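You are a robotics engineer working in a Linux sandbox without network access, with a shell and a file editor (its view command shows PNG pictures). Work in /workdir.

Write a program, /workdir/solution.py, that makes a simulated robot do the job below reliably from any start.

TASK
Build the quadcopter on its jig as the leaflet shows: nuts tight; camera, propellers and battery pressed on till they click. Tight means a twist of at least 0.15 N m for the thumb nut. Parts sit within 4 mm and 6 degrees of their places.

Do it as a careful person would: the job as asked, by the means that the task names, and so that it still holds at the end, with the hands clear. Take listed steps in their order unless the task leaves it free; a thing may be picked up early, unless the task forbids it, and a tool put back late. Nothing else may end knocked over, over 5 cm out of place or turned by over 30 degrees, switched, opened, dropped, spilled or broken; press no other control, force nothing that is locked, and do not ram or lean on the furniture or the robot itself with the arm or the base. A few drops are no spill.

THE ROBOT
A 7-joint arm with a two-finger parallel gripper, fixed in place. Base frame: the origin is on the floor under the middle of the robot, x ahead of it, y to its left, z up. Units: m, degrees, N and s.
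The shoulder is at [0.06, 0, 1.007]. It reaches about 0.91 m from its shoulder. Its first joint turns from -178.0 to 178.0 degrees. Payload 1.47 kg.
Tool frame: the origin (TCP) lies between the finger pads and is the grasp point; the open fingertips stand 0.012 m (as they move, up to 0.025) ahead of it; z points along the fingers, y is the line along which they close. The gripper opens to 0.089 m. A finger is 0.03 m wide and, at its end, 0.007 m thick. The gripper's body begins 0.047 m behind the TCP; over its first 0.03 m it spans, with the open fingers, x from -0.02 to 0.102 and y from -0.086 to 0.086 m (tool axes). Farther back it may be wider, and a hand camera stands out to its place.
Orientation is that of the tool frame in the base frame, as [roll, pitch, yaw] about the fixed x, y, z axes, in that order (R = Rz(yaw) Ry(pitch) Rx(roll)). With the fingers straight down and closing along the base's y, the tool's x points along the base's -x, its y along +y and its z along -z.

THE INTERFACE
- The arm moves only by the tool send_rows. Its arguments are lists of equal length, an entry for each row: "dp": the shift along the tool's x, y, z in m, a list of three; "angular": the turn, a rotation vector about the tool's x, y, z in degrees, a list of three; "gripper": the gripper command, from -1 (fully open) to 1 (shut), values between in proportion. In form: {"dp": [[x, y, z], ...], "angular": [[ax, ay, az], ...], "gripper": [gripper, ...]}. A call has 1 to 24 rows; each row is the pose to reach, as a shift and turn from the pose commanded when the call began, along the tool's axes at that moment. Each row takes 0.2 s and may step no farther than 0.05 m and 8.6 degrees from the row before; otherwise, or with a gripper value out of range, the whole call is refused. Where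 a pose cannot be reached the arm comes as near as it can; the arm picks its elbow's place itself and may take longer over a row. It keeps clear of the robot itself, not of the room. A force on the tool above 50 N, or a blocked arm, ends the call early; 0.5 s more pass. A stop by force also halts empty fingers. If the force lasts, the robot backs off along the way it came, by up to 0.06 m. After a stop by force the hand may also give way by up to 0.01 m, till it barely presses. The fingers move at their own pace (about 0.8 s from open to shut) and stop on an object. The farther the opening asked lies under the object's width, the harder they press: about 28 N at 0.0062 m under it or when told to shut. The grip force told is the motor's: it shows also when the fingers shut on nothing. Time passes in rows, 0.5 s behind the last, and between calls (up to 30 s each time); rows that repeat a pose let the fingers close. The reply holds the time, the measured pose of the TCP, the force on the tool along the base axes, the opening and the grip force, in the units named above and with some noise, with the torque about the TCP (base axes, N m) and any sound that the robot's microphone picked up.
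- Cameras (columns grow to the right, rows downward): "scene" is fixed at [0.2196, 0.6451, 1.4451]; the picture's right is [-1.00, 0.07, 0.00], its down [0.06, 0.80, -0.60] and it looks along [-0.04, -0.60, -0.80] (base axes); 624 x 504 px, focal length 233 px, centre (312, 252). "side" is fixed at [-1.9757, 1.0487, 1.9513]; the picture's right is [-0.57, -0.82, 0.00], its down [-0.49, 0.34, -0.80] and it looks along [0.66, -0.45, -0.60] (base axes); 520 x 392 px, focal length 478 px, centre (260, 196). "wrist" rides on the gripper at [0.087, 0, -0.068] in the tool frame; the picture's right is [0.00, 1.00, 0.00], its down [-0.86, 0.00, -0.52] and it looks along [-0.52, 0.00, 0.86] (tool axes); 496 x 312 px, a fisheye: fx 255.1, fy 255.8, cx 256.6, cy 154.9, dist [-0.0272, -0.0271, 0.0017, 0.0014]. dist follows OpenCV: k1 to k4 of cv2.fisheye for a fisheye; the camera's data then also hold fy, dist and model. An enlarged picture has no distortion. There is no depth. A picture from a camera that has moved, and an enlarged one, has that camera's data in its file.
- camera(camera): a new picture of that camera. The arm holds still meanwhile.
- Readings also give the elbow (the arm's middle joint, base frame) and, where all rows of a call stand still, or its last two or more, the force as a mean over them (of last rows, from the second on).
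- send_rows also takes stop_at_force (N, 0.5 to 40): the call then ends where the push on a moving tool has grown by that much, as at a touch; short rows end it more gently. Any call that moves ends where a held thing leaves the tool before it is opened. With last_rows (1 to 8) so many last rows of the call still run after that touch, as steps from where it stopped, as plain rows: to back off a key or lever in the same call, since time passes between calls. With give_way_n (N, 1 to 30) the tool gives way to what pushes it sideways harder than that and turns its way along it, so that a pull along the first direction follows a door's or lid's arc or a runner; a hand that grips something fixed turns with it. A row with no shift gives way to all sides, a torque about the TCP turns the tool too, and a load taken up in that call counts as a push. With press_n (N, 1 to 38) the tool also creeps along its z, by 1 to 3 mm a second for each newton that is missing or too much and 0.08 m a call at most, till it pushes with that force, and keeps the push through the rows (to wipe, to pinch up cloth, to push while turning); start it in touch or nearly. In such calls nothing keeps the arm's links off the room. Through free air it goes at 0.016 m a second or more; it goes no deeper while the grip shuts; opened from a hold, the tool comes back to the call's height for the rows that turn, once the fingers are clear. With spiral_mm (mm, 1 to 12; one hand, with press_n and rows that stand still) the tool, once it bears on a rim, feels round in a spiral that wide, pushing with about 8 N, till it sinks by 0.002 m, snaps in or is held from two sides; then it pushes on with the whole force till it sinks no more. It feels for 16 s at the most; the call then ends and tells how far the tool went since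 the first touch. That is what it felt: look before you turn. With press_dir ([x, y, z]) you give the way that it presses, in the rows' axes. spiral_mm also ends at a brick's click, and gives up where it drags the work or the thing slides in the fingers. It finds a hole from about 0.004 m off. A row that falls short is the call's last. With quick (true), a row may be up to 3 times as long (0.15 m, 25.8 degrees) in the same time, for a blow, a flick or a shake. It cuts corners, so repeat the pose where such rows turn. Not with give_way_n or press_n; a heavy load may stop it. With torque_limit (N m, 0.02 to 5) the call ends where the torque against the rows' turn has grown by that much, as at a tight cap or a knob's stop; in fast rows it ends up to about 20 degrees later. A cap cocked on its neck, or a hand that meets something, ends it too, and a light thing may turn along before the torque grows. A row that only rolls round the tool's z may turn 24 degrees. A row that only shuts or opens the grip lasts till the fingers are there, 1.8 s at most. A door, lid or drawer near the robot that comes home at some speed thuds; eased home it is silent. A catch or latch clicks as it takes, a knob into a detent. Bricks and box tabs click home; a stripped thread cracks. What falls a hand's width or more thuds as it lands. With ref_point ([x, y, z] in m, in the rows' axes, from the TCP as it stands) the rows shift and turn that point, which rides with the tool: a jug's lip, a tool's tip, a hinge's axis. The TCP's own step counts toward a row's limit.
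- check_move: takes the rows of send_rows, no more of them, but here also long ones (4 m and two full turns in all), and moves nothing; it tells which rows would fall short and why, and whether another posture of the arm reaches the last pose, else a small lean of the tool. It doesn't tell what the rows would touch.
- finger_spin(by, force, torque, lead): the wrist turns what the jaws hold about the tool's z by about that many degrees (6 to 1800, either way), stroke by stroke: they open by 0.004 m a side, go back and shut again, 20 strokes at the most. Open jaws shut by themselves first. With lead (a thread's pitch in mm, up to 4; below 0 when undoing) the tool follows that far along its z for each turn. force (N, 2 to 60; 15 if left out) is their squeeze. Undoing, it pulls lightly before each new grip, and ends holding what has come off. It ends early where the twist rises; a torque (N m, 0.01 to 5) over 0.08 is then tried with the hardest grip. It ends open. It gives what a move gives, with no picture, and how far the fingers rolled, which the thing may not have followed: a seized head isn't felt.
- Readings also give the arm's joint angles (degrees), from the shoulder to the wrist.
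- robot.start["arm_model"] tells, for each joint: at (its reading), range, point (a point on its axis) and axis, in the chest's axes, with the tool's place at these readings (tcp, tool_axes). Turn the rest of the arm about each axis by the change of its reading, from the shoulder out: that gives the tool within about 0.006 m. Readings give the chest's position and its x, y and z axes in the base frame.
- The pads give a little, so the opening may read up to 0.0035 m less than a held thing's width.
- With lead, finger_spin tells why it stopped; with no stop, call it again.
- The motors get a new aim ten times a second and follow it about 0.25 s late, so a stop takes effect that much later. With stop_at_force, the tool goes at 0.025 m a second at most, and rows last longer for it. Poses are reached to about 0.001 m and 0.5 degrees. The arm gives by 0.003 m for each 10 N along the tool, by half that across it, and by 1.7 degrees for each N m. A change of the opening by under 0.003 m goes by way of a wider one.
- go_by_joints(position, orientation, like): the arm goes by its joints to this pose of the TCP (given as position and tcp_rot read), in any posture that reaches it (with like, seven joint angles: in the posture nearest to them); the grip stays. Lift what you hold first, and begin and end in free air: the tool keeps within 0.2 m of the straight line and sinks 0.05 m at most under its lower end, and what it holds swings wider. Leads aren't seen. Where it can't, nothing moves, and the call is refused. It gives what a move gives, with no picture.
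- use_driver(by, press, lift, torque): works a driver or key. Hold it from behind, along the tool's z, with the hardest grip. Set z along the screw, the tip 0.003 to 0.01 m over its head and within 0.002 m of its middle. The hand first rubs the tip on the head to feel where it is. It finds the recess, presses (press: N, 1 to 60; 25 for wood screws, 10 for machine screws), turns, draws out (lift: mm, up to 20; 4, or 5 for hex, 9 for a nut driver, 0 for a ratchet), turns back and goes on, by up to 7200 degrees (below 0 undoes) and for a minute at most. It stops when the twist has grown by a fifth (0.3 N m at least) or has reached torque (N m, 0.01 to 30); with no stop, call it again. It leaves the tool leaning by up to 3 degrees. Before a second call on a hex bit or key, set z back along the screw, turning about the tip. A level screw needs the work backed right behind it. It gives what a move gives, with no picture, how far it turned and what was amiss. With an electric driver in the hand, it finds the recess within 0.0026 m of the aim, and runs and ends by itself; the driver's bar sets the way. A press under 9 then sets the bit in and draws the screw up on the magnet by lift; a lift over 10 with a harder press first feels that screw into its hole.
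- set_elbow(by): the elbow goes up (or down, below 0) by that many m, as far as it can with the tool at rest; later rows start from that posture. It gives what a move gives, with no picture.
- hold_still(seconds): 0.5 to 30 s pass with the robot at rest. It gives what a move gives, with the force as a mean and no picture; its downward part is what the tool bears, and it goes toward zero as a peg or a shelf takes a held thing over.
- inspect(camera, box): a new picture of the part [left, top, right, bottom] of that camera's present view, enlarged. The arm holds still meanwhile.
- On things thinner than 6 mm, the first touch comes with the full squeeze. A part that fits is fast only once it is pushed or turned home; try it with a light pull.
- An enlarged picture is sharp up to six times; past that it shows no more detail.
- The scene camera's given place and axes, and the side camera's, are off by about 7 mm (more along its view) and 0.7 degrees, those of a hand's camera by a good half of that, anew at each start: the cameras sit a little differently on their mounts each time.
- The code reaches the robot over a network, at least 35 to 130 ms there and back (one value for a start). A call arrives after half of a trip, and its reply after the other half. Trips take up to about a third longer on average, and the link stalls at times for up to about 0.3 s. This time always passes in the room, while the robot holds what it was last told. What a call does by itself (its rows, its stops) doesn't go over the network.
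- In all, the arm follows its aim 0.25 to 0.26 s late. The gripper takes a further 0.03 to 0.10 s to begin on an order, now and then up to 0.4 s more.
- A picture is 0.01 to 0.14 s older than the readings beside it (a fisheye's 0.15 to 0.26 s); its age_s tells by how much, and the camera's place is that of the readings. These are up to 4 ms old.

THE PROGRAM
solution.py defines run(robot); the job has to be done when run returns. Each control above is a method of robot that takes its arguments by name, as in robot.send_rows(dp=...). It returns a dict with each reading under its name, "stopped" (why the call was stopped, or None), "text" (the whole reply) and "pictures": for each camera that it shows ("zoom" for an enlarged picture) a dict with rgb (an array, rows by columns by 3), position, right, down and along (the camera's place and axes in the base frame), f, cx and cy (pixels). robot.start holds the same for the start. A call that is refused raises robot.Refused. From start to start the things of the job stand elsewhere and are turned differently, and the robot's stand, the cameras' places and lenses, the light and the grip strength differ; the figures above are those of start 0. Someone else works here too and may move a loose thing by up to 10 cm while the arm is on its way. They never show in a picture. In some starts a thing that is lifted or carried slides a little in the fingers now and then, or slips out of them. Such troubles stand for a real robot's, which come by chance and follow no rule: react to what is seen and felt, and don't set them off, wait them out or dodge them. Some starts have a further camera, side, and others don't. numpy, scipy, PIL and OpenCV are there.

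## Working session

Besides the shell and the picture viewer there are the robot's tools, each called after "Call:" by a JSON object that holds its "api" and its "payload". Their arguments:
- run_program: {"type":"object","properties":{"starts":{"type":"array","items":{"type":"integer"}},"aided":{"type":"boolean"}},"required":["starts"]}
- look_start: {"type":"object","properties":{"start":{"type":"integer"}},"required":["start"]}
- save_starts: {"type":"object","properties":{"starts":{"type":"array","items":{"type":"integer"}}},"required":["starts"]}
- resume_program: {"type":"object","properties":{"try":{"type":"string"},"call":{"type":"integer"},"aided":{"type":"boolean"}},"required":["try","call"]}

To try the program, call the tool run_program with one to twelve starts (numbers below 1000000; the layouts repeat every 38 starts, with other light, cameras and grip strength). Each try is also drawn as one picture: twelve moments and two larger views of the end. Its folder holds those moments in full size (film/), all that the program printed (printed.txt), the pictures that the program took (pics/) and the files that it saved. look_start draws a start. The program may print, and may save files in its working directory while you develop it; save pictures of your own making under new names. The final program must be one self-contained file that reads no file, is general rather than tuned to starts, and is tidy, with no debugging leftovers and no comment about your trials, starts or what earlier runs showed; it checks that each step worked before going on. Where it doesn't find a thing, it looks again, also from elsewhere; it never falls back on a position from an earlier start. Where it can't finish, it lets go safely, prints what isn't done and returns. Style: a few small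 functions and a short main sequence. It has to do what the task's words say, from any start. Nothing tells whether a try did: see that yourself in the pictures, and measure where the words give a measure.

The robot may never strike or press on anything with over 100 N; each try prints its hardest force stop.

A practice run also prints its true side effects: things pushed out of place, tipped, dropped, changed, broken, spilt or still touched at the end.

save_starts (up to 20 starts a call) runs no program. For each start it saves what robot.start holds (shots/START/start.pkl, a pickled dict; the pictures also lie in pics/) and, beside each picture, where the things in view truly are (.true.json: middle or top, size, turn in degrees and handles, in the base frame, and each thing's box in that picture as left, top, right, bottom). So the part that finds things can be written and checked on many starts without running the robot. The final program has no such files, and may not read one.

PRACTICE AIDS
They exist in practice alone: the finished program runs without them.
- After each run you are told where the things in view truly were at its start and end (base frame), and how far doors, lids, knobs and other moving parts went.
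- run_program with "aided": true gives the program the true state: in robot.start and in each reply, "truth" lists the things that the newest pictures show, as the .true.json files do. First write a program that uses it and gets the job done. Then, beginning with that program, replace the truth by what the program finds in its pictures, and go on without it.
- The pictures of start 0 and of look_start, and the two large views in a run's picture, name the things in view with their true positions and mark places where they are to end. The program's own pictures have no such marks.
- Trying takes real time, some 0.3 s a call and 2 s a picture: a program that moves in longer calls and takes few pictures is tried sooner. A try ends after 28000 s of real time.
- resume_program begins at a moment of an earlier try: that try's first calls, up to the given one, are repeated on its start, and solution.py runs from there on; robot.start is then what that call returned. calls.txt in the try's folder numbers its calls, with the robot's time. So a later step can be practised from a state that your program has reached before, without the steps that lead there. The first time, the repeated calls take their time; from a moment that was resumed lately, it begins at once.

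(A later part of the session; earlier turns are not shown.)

```bash
cd /workdir && ls && wc src/*.py && cat build.py && cat src/a_geom.py src/b_parts.py
```

```text
build.py
pics
runs
shots
solution.py
src
start0
tmp
   212   1083   8740 src/a_geom.py
   172   1715  10709 src/b_parts.py
   298   1880  15443 src/c_arm.py
   258   1796  14245 src/d_vision.py
   317   2082  17471 src/e_bench.py
   173   1385  10652 src/f_grips.py
   414   2415  20860 src/g_hands.py
   175    820   7688 src/h_job.py
  2019  13176 105808 total
"""build.py [final | dev [STATE.pkl] [extra.py]]"""
import sys,glob,base64,zlib
src=''.join(open(f).read() for f in sorted(glob.glob('/workdir/src/*.py')))
if sys.argv[1:2]!=['final']:
    state=[a for a in sys.argv[1:] if a.endswith('.pkl')]
    src+='\nSTATE=%r\n'%(base64.b64encode(zlib.compress(open(state[0],'rb').read())) if state else None)+open('/workdir/tmp/dev.py').read()
    for a in sys.argv[1:]:
        if a.endswith('.py'): src+='\n'+open(a).read()
if sys.argv[1:2]!=['final']: src="import os\nos.environ['OPENBLAS_NUM_THREADS']=os.environ['OMP_NUM_THREADS']='1'\n"+src+'\ncv2.setNumThreads(1)\n'
compile(src,'solution.py','exec'); open('/workdir/solution.py','w').write(src); print(len(src.splitlines()),'lines')
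import functools
import itertools
import math
import re
from collections import namedtuple

import cv2
import numpy as np
import scipy.linalg
from scipy.spatial import ConvexHull, cKDTree
from scipy.spatial.transform import Rotation

UP = np.array([0.0, 0.0, 1.0])
FLIP = np.diag([1.0, -1, -1, 1])
COLOURS = ["any", "table", "tan", "black", "grey", "white", "steel", "navy",
           "red", "orange", "gold", "brass", "yellow", "green", "teal", "blue", "purple"]


# ---------------------------------------------------------------- poses (4 x 4, mm and degrees)

def unit(v):
    return v / np.maximum(np.linalg.norm(v, axis=-1, keepdims=True), 1e-9)


def wrap(angle):
    return (angle + 180) % 360 - 180


def pose(shift=(0, 0, 0), turn=(0, 0, 0)):
    """A pose, or a stack of them, from a shift and a rotation vector."""
    shift, turn = np.broadcast_arrays(np.asarray(shift, float), np.asarray(turn, float))
    T = np.tile(np.eye(4), shift.shape[:-1] + (1, 1))
    T[..., :3, :3] = Rotation.from_rotvec(np.radians(turn)).as_matrix()
    T[..., :3, 3] = shift
    return T


def at(x=0.0, y=0.0, z=0.0, yaw=0.0):
    return pose((x, y, z), (0, 0, yaw))


def from_axes(x, y, z, origin):
    return np.vstack([np.column_stack([x, y, z, origin]), [0, 0, 0, 1]])


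def inv(T):
    return np.linalg.inv(T)


def carry(T, points):
    points = np.asarray(points)
    origin = T[..., None, :3, 3] if points.ndim > 1 else T[..., :3, 3]
    return points @ np.swapaxes(T[..., :3, :3], -1, -2) + origin


def turn_of(T):
    return Rotation.from_matrix(T[..., :3, :3]).as_rotvec(degrees=True)


def shifted(T, shift):
    T = T.copy()
    T[..., :3, 3] += shift
    return T


def turned(T, yaw):
    """The pose turned about the upright through its own origin, by one angle or by several."""
    return pose(T[:3, 3], np.multiply.outer(yaw, UP)) @ shifted(T, -T[:3, 3])


def distance(A, B):
    return np.linalg.norm((A - B)[..., :3, 3], axis=-1)


def angle_between(A, B):
    return np.linalg.norm(turn_of(inv(A) @ B), axis=-1)


def camera_pose(picture):
    axes = Rotation.from_matrix(np.column_stack([picture[k] for k in ("right", "down", "along")])).as_matrix()
    return from_axes(*axes.T, np.array(picture["position"]) * 1000)


def bearing(v):
    return np.degrees(np.arctan2(v[..., 1], v[..., 0]))


def tilt_of(T):
    return np.degrees(np.arccos(np.clip(T[..., 2, 2], -1, 1)))


# ---------------------------------------------------------------- shapes made of convex solids

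class Solid:
    """The convex hull of some corners, in one colour."""

    def __init__(self, colour, corners):
        self.colour = colour
        _, first = np.unique(np.round(corners, 6), axis=0, return_index=True)
        self.corners = np.asarray(corners, float)[np.sort(first)]
        hull = ConvexHull(self.corners)
        self.planes = np.unique(np.round(hull.equations, 6), axis=0)
        self.middle = (self.corners.min(0) + self.corners.max(0)) / 2
        self.radius = np.linalg.norm(self.corners - self.middle, axis=1).max()
        edges = {}
        for face, others, plane in zip(hull.simplices, hull.neighbors, hull.equations):
            for k, other in enumerate(others):
                if plane[:3] @ hull.equations[other, :3] < 0.9999:
                    edges[tuple(sorted(np.delete(face, k)))] = plane[:3], hull.equations[other, :3]
        self.edges = np.array([[*self.corners[list(e)], *edges[e]] for e in sorted(edges)])

    def moved(self, T):
        return Solid(self.colour, carry(T, self.corners))


def block(colour, x, y, length, width, z0, z1, r=0.0, bevel=0.0, under=0.0):
    """An upright block with corners rounded by r, and bevels at its top and under it."""
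    count = 32 if r > 8 else 24 if r > 2.6 else 12
    a = (np.arange(count) + 0.5) * 2 * math.pi / count
    way = np.column_stack([np.cos(a), np.sin(a)]) / math.cos(0.75 * math.pi / count)
    corners = []
    for z, inset in ((z0, under), (z0 + under, 0), (z1 - bevel, 0), (z1, bevel)):
        arc = max(r - inset, 0)
        ring = np.sign(way) * (np.array([length, width]) / 2 - inset - arc) + arc * way
        corners += [(x + u, y + v, z) for u, v in ring]
    return Solid(colour, corners)


def disc(colour, x, y, diameter, z0, z1, bevel=0.0, under=0.0):
    return block(colour, x, y, diameter, diameter, z0, z1, diameter / 2, bevel, under)


def hole(x, y, diameter, z):
    return disc("any", x, y, diameter, z, z + 0.02)


def patch(colour, outline, z):
    return Solid(colour, [(x, y, z + dz) for x, y in outline for dz in (0, 0.03)])


def first_hit(solids, origin, rays):
    """How far along each unit ray the first solid lies, and which one it is (-1 for none)."""
    depth, index = np.full(len(rays), np.inf), np.full(len(rays), -1)
    for k, solid in enumerate(solids):
        to = solid.middle - origin
        near = np.flatnonzero((rays @ to) ** 2 > to @ to - solid.radius ** 2)
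        if len(near):
            slope = rays[near] @ solid.planes[:, :3].T
            t = -(solid.planes @ [*origin, 1]) / np.where(slope == 0, 1e-12, slope)
            enter = np.where(slope < 0, t, 0).max(1)
            hit = (enter < np.where(slope < 0, np.inf, t).min(1)) & (enter < depth[near])
            depth[near[hit]], index[near[hit]] = enter[hit], k
    return depth, index


class Shape:
    """Solids in one frame, with points spread along their edges."""
    WAYS = unit(np.array([w for w in itertools.product(range(-2, 3), repeat=3) if max(map(abs, w)) == 2], float))

    def __init__(self, solids):
        self.solids = solids
        self.colours = np.array([COLOURS.index(s.colour) for s in solids] + [0])
        self.corners = np.vstack([s.corners for s in solids])
        self.low, self.high = self.corners.min(0), self.corners.max(0)
        self.middle = (self.low + self.high) / 2
        self.radius = np.linalg.norm(self.corners - self.middle, axis=1).max()
        edges = np.vstack([s.edges for s in solids])
        length = np.linalg.norm(edges[:, 1] - edges[:, 0], axis=1)
        reach = np.cumsum(length)
        marks = np.arange(0.3, reach[-1], math.sqrt(self.radius) / 5)
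        k = np.searchsorted(reach, marks)
        self.along = unit(edges[k, 1] - edges[k, 0])
        self.points = edges[k, 1] - self.along * (reach[k] - marks)[:, None]
        self.normals = edges[k, 2:]
        _, few = np.unique(np.round(self.points / 3), axis=0, return_index=True)
        self.skin = self.points[few]
        self.pairs = np.zeros((len(self.WAYS), 2, 96, 3), np.float32)
        self.pair_colours = np.zeros((len(self.WAYS), 96), int)

    def outline(self, eye):
        """The edge points seen from the eye: index, outward direction, and the colours inside and outside."""
        to = self.points - eye
        facing = np.einsum("nij,nj->ni", self.normals, to) < 0
        sharp = np.sum(self.normals[:, 0] * self.normals[:, 1], 1) < 0.8
        k = np.flatnonzero((facing[:, 0] != facing[:, 1]) | (facing[:, 0] & sharp))
        out = unit(np.cross(self.along[k], to[k]))
        out *= np.sign(np.sum(out * self.normals[k].sum(1), 1))[:, None]
        depth, hit = first_hit(self.solids, eye, unit(np.vstack([to[k] - 0.15 * out, to[k] + 0.15 * out])))
        inside, outside = self.colours[hit].reshape(2, -1)
        seen = depth[len(k):] > np.linalg.norm(to[k], axis=1) - 0.6
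        seen &= (np.abs(np.sum(self.along[k] * unit(to[k]), 1)) < 0.97) & (inside + outside > 0)
        seen &= (inside != outside) | (inside != COLOURS.index("black"))
        flip = inside == 0
        out[flip] *= -1
        return k[seen], out[seen], np.where(flip, outside, inside)[seen], np.where(flip, 0, outside)[seen]

    def pairs_from(self, eyes):
        """For each eye, pairs of points on both sides of the colour borders, and the colour on the inner side."""
        ways = np.argmax((eyes - self.middle) @ self.WAYS.T, 1)
        for way in set(ways[self.pair_colours[ways, 0] == 0]):
            eye = self.middle + (200 + 3 * self.radius) * self.WAYS[way]
            k, out, inside, outside = self.outline(eye)
            pick = np.flatnonzero(inside != outside)
            pick = pick[np.arange(96) * 37 % 96 * len(pick) // 96]
            points, out, inside = self.points[k[pick]], out[pick], inside[pick]
            span = (0.12 + np.arange(96) * 0.618 % 1 * 0.4) * math.sqrt(self.radius)
            for side, sign in enumerate((-1, 1)):
                _, hit = first_hit(self.solids, eye, unit(points + sign * span[:, None] * out - eye))
                fitting = (self.colours[hit] == inside) == (sign < 0)
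                self.pairs[way, side] = points + sign * np.where(fitting, span, 0.6)[:, None] * out
            self.pair_colours[way] = inside
        return ways


# ---------------------------------------------------------------- the kit (x to the front, z up from a part's underside)

SIGNS = (-1, 1)
CORNERS = list(itertools.product(SIGNS, SIGNS))
ALL_ROUND = range(0, 360, 15)
ACROSS, ALONG = (0, 180), (90, 270)

# Two opposite faces: their middle, the headings they run along, their distance, length and height,
# how much they are liked for a grip, how far past them the fingertips may reach, and how they are tipped over.
Faces = namedtuple("Faces", "middle headings width length height merit past tip", defaults=[0, 4, 0])


class Kind:
    """A sort of thing: its shape, the colour it is found by, where it may be held, how many turns leave it the same,
    how else it may lie, how unsteadily, the colour of its base, from what lean it rights itself, and which other
    poses look much the same."""

    def __init__(self, name, solids, key, faces=(), turns=1, rests=(), loose=1.0, ground=None, rights=20, alike=()):
        self.name, self.shape, self.key, self.faces = name, Shape(solids), key, faces
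        self.loose, self.ground, self.rights, self.alike = loose, ground, rights, [np.eye(4), *alike]
        self.rests = [np.eye(4)] * max(2 * len(rests), 1) + [pose(turn=turn) for turn in rests]
        self.twins = pose(turn=np.outer(np.arange(turns) * 360 / turns, UP))

    def unrest(self, poses):
        """A small penalty for leaning away from the ways in which the thing lies by itself."""
        ups = np.array([R[2, :3] for R in self.rests])
        if len(self.twins) > 2:
            off = np.abs(np.arccos(np.clip(poses[:, 2, 2:3], -1, 1)) - np.arccos(ups[:, 2]))
        else:
            off = np.arccos(np.clip(poses[:, 2, :3] @ ups.T, -1, 1))
        return (0.07 * off + 0.3 * np.maximum(off - 0.45, 0) + 0.02 * (1 - ups[:, 2])).min(1)

    def apart(self, A, B):
        """How far the points of the thing lie apart in two poses, on average."""
        points = self.shape.skin[::5]
        return np.linalg.norm(carry(A @ self.twins, points) - carry(B, points), axis=2).mean(1).min()


class Thing:
    def __init__(self, kind, T, loose=True):
        self.kind, self.shape, self.T, self.loose = kind, kind.shape, T, loose
        self.parked = self.tries = 0

    @property
    def middle(self):
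        return carry(self.T, self.shape.middle)

    @property
    def skin(self):
        return carry(self.T, self.shape.skin)


def wall(colour, x, y, yaw, length, thickness, z0, z1, lead):
    """A guide wall whose inner face stands at x, y and has a lead-in at its top."""
    section = (0, z0), (thickness, z0), (thickness, z1), (lead, z1), (0, z1 - 1.3 * lead)
    return Solid(colour, carry(at(x, y, 0, yaw), [(u, s * length / 2, z) for s in SIGNS for u, z in section]))


def board(name, colour, extras):
    solids = [block(colour, 0, 0, 41, 41, 3.2, 4.8, r=3), *extras,
              *[block("any", 0, 18 * s, 16, 5, 4.8, 8) for s in SIGNS],
              *[disc("brass", 15.25 * a, 15.25 * b, 7.5, 0, 8) for a, b in CORNERS],
              *[hole(15.25 * a, 15.25 * b, 4.5, 8) for a, b in CORNERS]]
    return Kind(name, solids, colour, [Faces((0, 0, 4.5), ACROSS, 41, 34, 3)], loose=0.5,
                alike=[at(yaw=yaw) for yaw in (90, 180, 270)])


def motor_arm(colour):
    solids = [block("black", -50.2, 0, 80.5, 14, 0, 6, r=2), disc("black", 0, 0, 27.6, 0, 6),
              disc("steel", 0, 0, 22, 6, 9.4), disc(colour, 0, 0, 24, 9.4, 20.1, bevel=0.8),
              disc("steel", 0, 0, 4, 22, 30, bevel=0.8), block("white", -47.5, 0, 5, 8, 6, 8.5),
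              hole(-84.5, 0, 4.3, 6), hole(-66.5, 0, 4.3, 6)]
    faces = [Faces((x, 0, 3), ACROSS, 14, 40, 6, (-60 - x) / 100) for x in (-33, -46, -60)]
    faces += [Faces((0, 0, 14.5), ALL_ROUND, 24, 2, 10, -0.3)]
    return Kind(f"{colour} motor arm", solids, colour, faces, rests=[(95, 0, 0), (-95, 0, 0)], rights=34)


def propeller(colour, pitch):
    outline = (5, 2.5), (10, 4.8), (16, 6.6), (23, 7.5), (30, 7.1), (37, 6.3), (43, 5.3), (48, 2.4)
    blade = carry(at(z=4.4, yaw=pitch / 10) @ pose(turn=(pitch, 0, 0)), [(x, a * y, b / 2) for x, y in outline for a, b in CORNERS])
    solids = [disc(colour, 0, 0, 13.9, 0, 8.3), hole(0, 0, 5.4, 8.3),
              Solid(colour, blade), Solid(colour, blade * [-1, -1, 1])]
    faces = [Faces((0, 0, 4.3), ACROSS, 14, 2, 8.6, past=-1.8), *[Faces((24 * s, 0, 2.4), ACROSS, 14, 2, 2, -1.2) for s in SIGNS],
             *[Faces((0, 0, 4.2), ACROSS, 8.3, 12, 12, -0.5, -3, 90 * s) for s in SIGNS]]
    return Kind(f"{colour} propeller", solids, colour, faces, turns=2, rests=[(90, 0, 0), (-90, 0, 0)], rights=45)


JIG = Kind("jig", [
    block("grey", 6, 0, 195, 195, -8, 0, bevel=0.5), block("blue", 11, 0, 122, 40, 0, 9.5),
    patch("yellow", [(88, 15.6), (88, -15.6), (101.8, 0)], 0),
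    wall("blue", 80.4, 0, 0, 24, 4, 0, 14.7, 1.5), wall("blue", -58.4, 0, 180, 24, 4, 0, 14.7, 1.5),
    *[wall("blue", 8 + 58 * a, 29.4 * b, 90 * b, 10, 4, 0, 14.7, 1.5) for a, b in CORNERS],
    *[disc("blue", 66 * a, 76 * b, 22, 0, 12.5, bevel=0.4) for a, b in CORNERS]], "blue", loose=0, ground="grey")
CARDS = [
    Kind("arm card", [
        block("tan", 0, 0, 270, 255, 0, 6),
        *[disc("black", x, 65 * s, 3.3, 6, 14) for x in (-100, -35) for s in SIGNS],
        *[block("black", x, 65 * s + y, 10, width, 6, 15.5) for x in (40, 105) for s in SIGNS
          for y, width in ((-22, 6), (38, 20))]], "tan", loose=0),
    Kind("plate card", [
        block("tan", 0, 0, 309, 247, 0, 6),
        *[disc("black", 125, y, 4, 6, 15) for y in (-95, -45, 15, 75)],
        *[block("black", x, y, 8, width, 6, 15.3) for x in (-107, -43) for y, width in ((-89.5, 40), (-3.5, 28), (77, 26))],
        *[block("tan", 52, y, 22, 22, 6, 12) for y in (-92, -20)]], "tan", loose=0)]

BOTTOM = Kind("bottom plate", [
    block("black", 11, 0, 138, 58, 0, 3, r=7.5),
    *[disc("steel", x * a, y * b, 3, 3, 8.6, bevel=0.6) for x, y in ((12, 11), (23.55, 24.8)) for a, b in CORNERS],
    *[disc("steel", 44 * s, 0, 5, 3, 49, bevel=1) for s in SIGNS],
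    *[wall("orange", 68, 9.9 * s, 90 * s, 18, 2.7, 3, 10.8, 1) for s in SIGNS],
    *[wall("orange", 68 + 10.2 * s, 0, 90 - 90 * s, 18, 1.7, 3, 7.8, 0.8) for s in SIGNS]], "orange",
    [*[Faces((x, 0, 1.5), ACROSS, 58, 40, 3, -abs(x - 11) / 100) for x in (11, -8, 32)],
     Faces((44, 0, 31), ALL_ROUND, 5, 2, 34, -0.5), Faces((-44, 0, 31), ALL_ROUND, 5, 2, 34, -0.8)])
CLAMP = Kind("clamp plate", [
    block("grey", 0, 0, 108, 44, 0, 3, r=5.2), *[hole(44 * s, 0, 5.6, 3) for s in SIGNS],
    *[disc("steel", 15.25 * a, 15.25 * b, 3, 3, 21.8, bevel=1) for a, b in CORNERS]], "grey",
    [*[Faces((x, 0, 1.5), ACROSS, 44, 40, 3, -abs(x) / 100) for x in (0, -18, 18, -34, 34)],
     *[Faces((15.25 * s, 0, 12), ACROSS, 33.5, 2, 16, -0.6) for s in SIGNS],
     *[Faces((0, 15.25 * s, 12), ALONG, 33.5, 2, 16, -0.6) for s in SIGNS]], turns=2)
TOP = Kind("top plate", [
    block("black", 0, 0, 116, 42, 0, 3, r=7.2), *[hole(44 * s, 0, 5.7, 3) for s in SIGNS],
    *[wall("orange", 0, 15.35 * s, 90 * s, 36, 3.1, 3, 9, 1.2) for s in SIGNS],
    *[wall("orange", 27.35 * s, 0, 90 - 90 * s, 20, 3.1, 3, 6.5, 1) for s in SIGNS]], "orange",
    [Faces((0, 0, 1.5), ACROSS, 42, 40, 3), Faces((0, 0, 6), ACROSS, 37, 36, 6, -0.3)], turns=2)
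SPEED_BOARD = board("speed controller", "green", [
    disc("navy", 0, 0, 7, 0, 13.7).moved(pose((-19.8, 0, 4.8), (0, -90, 0))),
    *[block("black", 9 * a, 6 * b, 5.7, 4.5, 4.8, 5.7) for a in (-1, 0, 1) for b in (-1.5, -0.5, 0.5, 1.5)]])
FLIGHT_BOARD = board("flight controller", "purple", [
    block("black", -4, 0, 12.2, 12.2, 4.8, 5.8), block("steel", 6, 0, 4, 4, 4.8, 4.85),
    patch("steel", [(7.8, 6.3), (7.8, -6.3), (16.2, 0)], 4.8)])
ARMS = {colour: motor_arm(colour) for colour in ("yellow", "red")}
PROPELLERS = {"yellow": propeller("yellow", -22), "red": propeller("red", 22)}
CAMERA = Kind("camera", [
    block("white", 0, 0, 18, 19, 0, 19.8, r=1.3, under=0.75),
    disc("black", 0, 0, 12.4, 8, 18, bevel=0.75).moved(pose((0, 0, 12.9), (0, 90, 0)))], "white",
    [Faces((0, 0, 10), ACROSS, 19, 16, 18), Faces((4.5, 0, 12.6), ALONG, 27, 8, 9, -0.6)],
    rests=[(90, 0, 0), (-90, 0, 0), (180, 0, 0), (0, -90, 0)],
    alike=[at(z=10) @ pose(turn=(angle, 0, 0)) @ at(z=-10) for angle in (90, 180, 270)])
SLEEVE = Kind("sleeve", [disc("teal", 0, 0, 11.6, 0, 23.8), hole(0, 0, 6.5, 23.8)], "teal",
              [Faces((0, 0, 12), ALL_ROUND, 12, 2, 23)], turns=12, rests=[(90, 0, 0)], rights=8)
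NUT = Kind("thumb nut", [
    disc("gold", 0, 0, 13.2, 0, 4.6), disc("gold", 0, 0, 23.8, 4.6, 13), hole(0, 0, 5.7, 13), hole(0, 0, 7.2, -0.02)], "gold",
    [Faces((0, 0, 8.6), ALL_ROUND, 24, 2, 8.6, past=-2)], turns=12, rests=[(50, 0, 0), (90, 0, 0), (180, 0, 0)],
    alike=[at(z=17.2) @ FLIP])
BATTERY = Kind("battery", [
    block("blue", 0, 0, 54, 29.7, 1.3, 23.7, r=2.6, bevel=1.7, under=0.2), block("blue", 0, 0, 44, 20, 0, 1.3)], "blue",
    [Faces((0, 0, 12), ACROSS, 30, 48, 20), Faces((0, 0, 12), ALONG, 54, 26, 20, -0.3)], turns=2,
    rests=[(90, 0, 0), (-90, 0, 0), (0, 90, 0), (0, -90, 0), (180, 0, 0)])

# The leaflet's steps: a part's seat on the bottom plate, the step whose part carries it, how far it is guided there,
# from how high it may slide home by itself, how high it may stand before it is made fast, how that is done,
# and how near to which spot on its length the fingers have to hold it.
Step = namedtuple("Step", "kind seat host guided drop snug fix near", defaults=[None, (0, 99)])
ON_JIG = at(z=9.5)
MOTORS = [(colour, at(66.3 * a, 75.8 * b, 3, math.degrees(math.atan2(13.8 * b, 11.55 * a))))
          for colour, a, b in (("yellow", -1, -1), ("red", -1, 1), ("red", 1, -1), ("yellow", 1, 1))]
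STEPS = [Step(BOTTOM, at(), None, 5.2, 0, 2.8),
         *[Step(ARMS[colour], seat, 0, 5.6, 0, 3.3, near=(-60, 20)) for colour, seat in MOTORS],
         Step(CLAMP, at(z=9), 0, 40, 4, 9),
         Step(SPEED_BOARD, at(z=12), 5, 19, 3, 6),
         Step(FLIGHT_BOARD, at(z=20), 5, 11, 3, 5),
         Step(CAMERA, at(68, 0, 3), 0, 7.8, 0, 3.5, "click", (0, 7)),
         *[Step(SLEEVE, at(44 * s, 0, 12), 0, 37, 12, 16) for s in SIGNS],
         Step(TOP, at(z=36), 0, 13, 3, 5),
         *[Step(NUT, at(44 * s, 0, 39), 0, 10, 0, 7, "screw", (0, 1.5)) for s in SIGNS],
         *[Step(PROPELLERS[colour], seat @ at(z=22), 1 + k, 8, 0, 5, "click", (0, 7)) for k, (colour, seat) in enumerate(MOTORS)],
         Step(BATTERY, at(z=39), 11, 6, 0, 3, "click", (0, 7))]
FRAME, STACK = 5, 14  # how many steps there are up to the last arm, and up to the last nut
SEARCH_ORDER = [SPEED_BOARD, FLIGHT_BOARD, BOTTOM, TOP, BATTERY, SLEEVE, *PROPELLERS.values(), *ARMS.values(), NUT,
                CLAMP, CAMERA]
```

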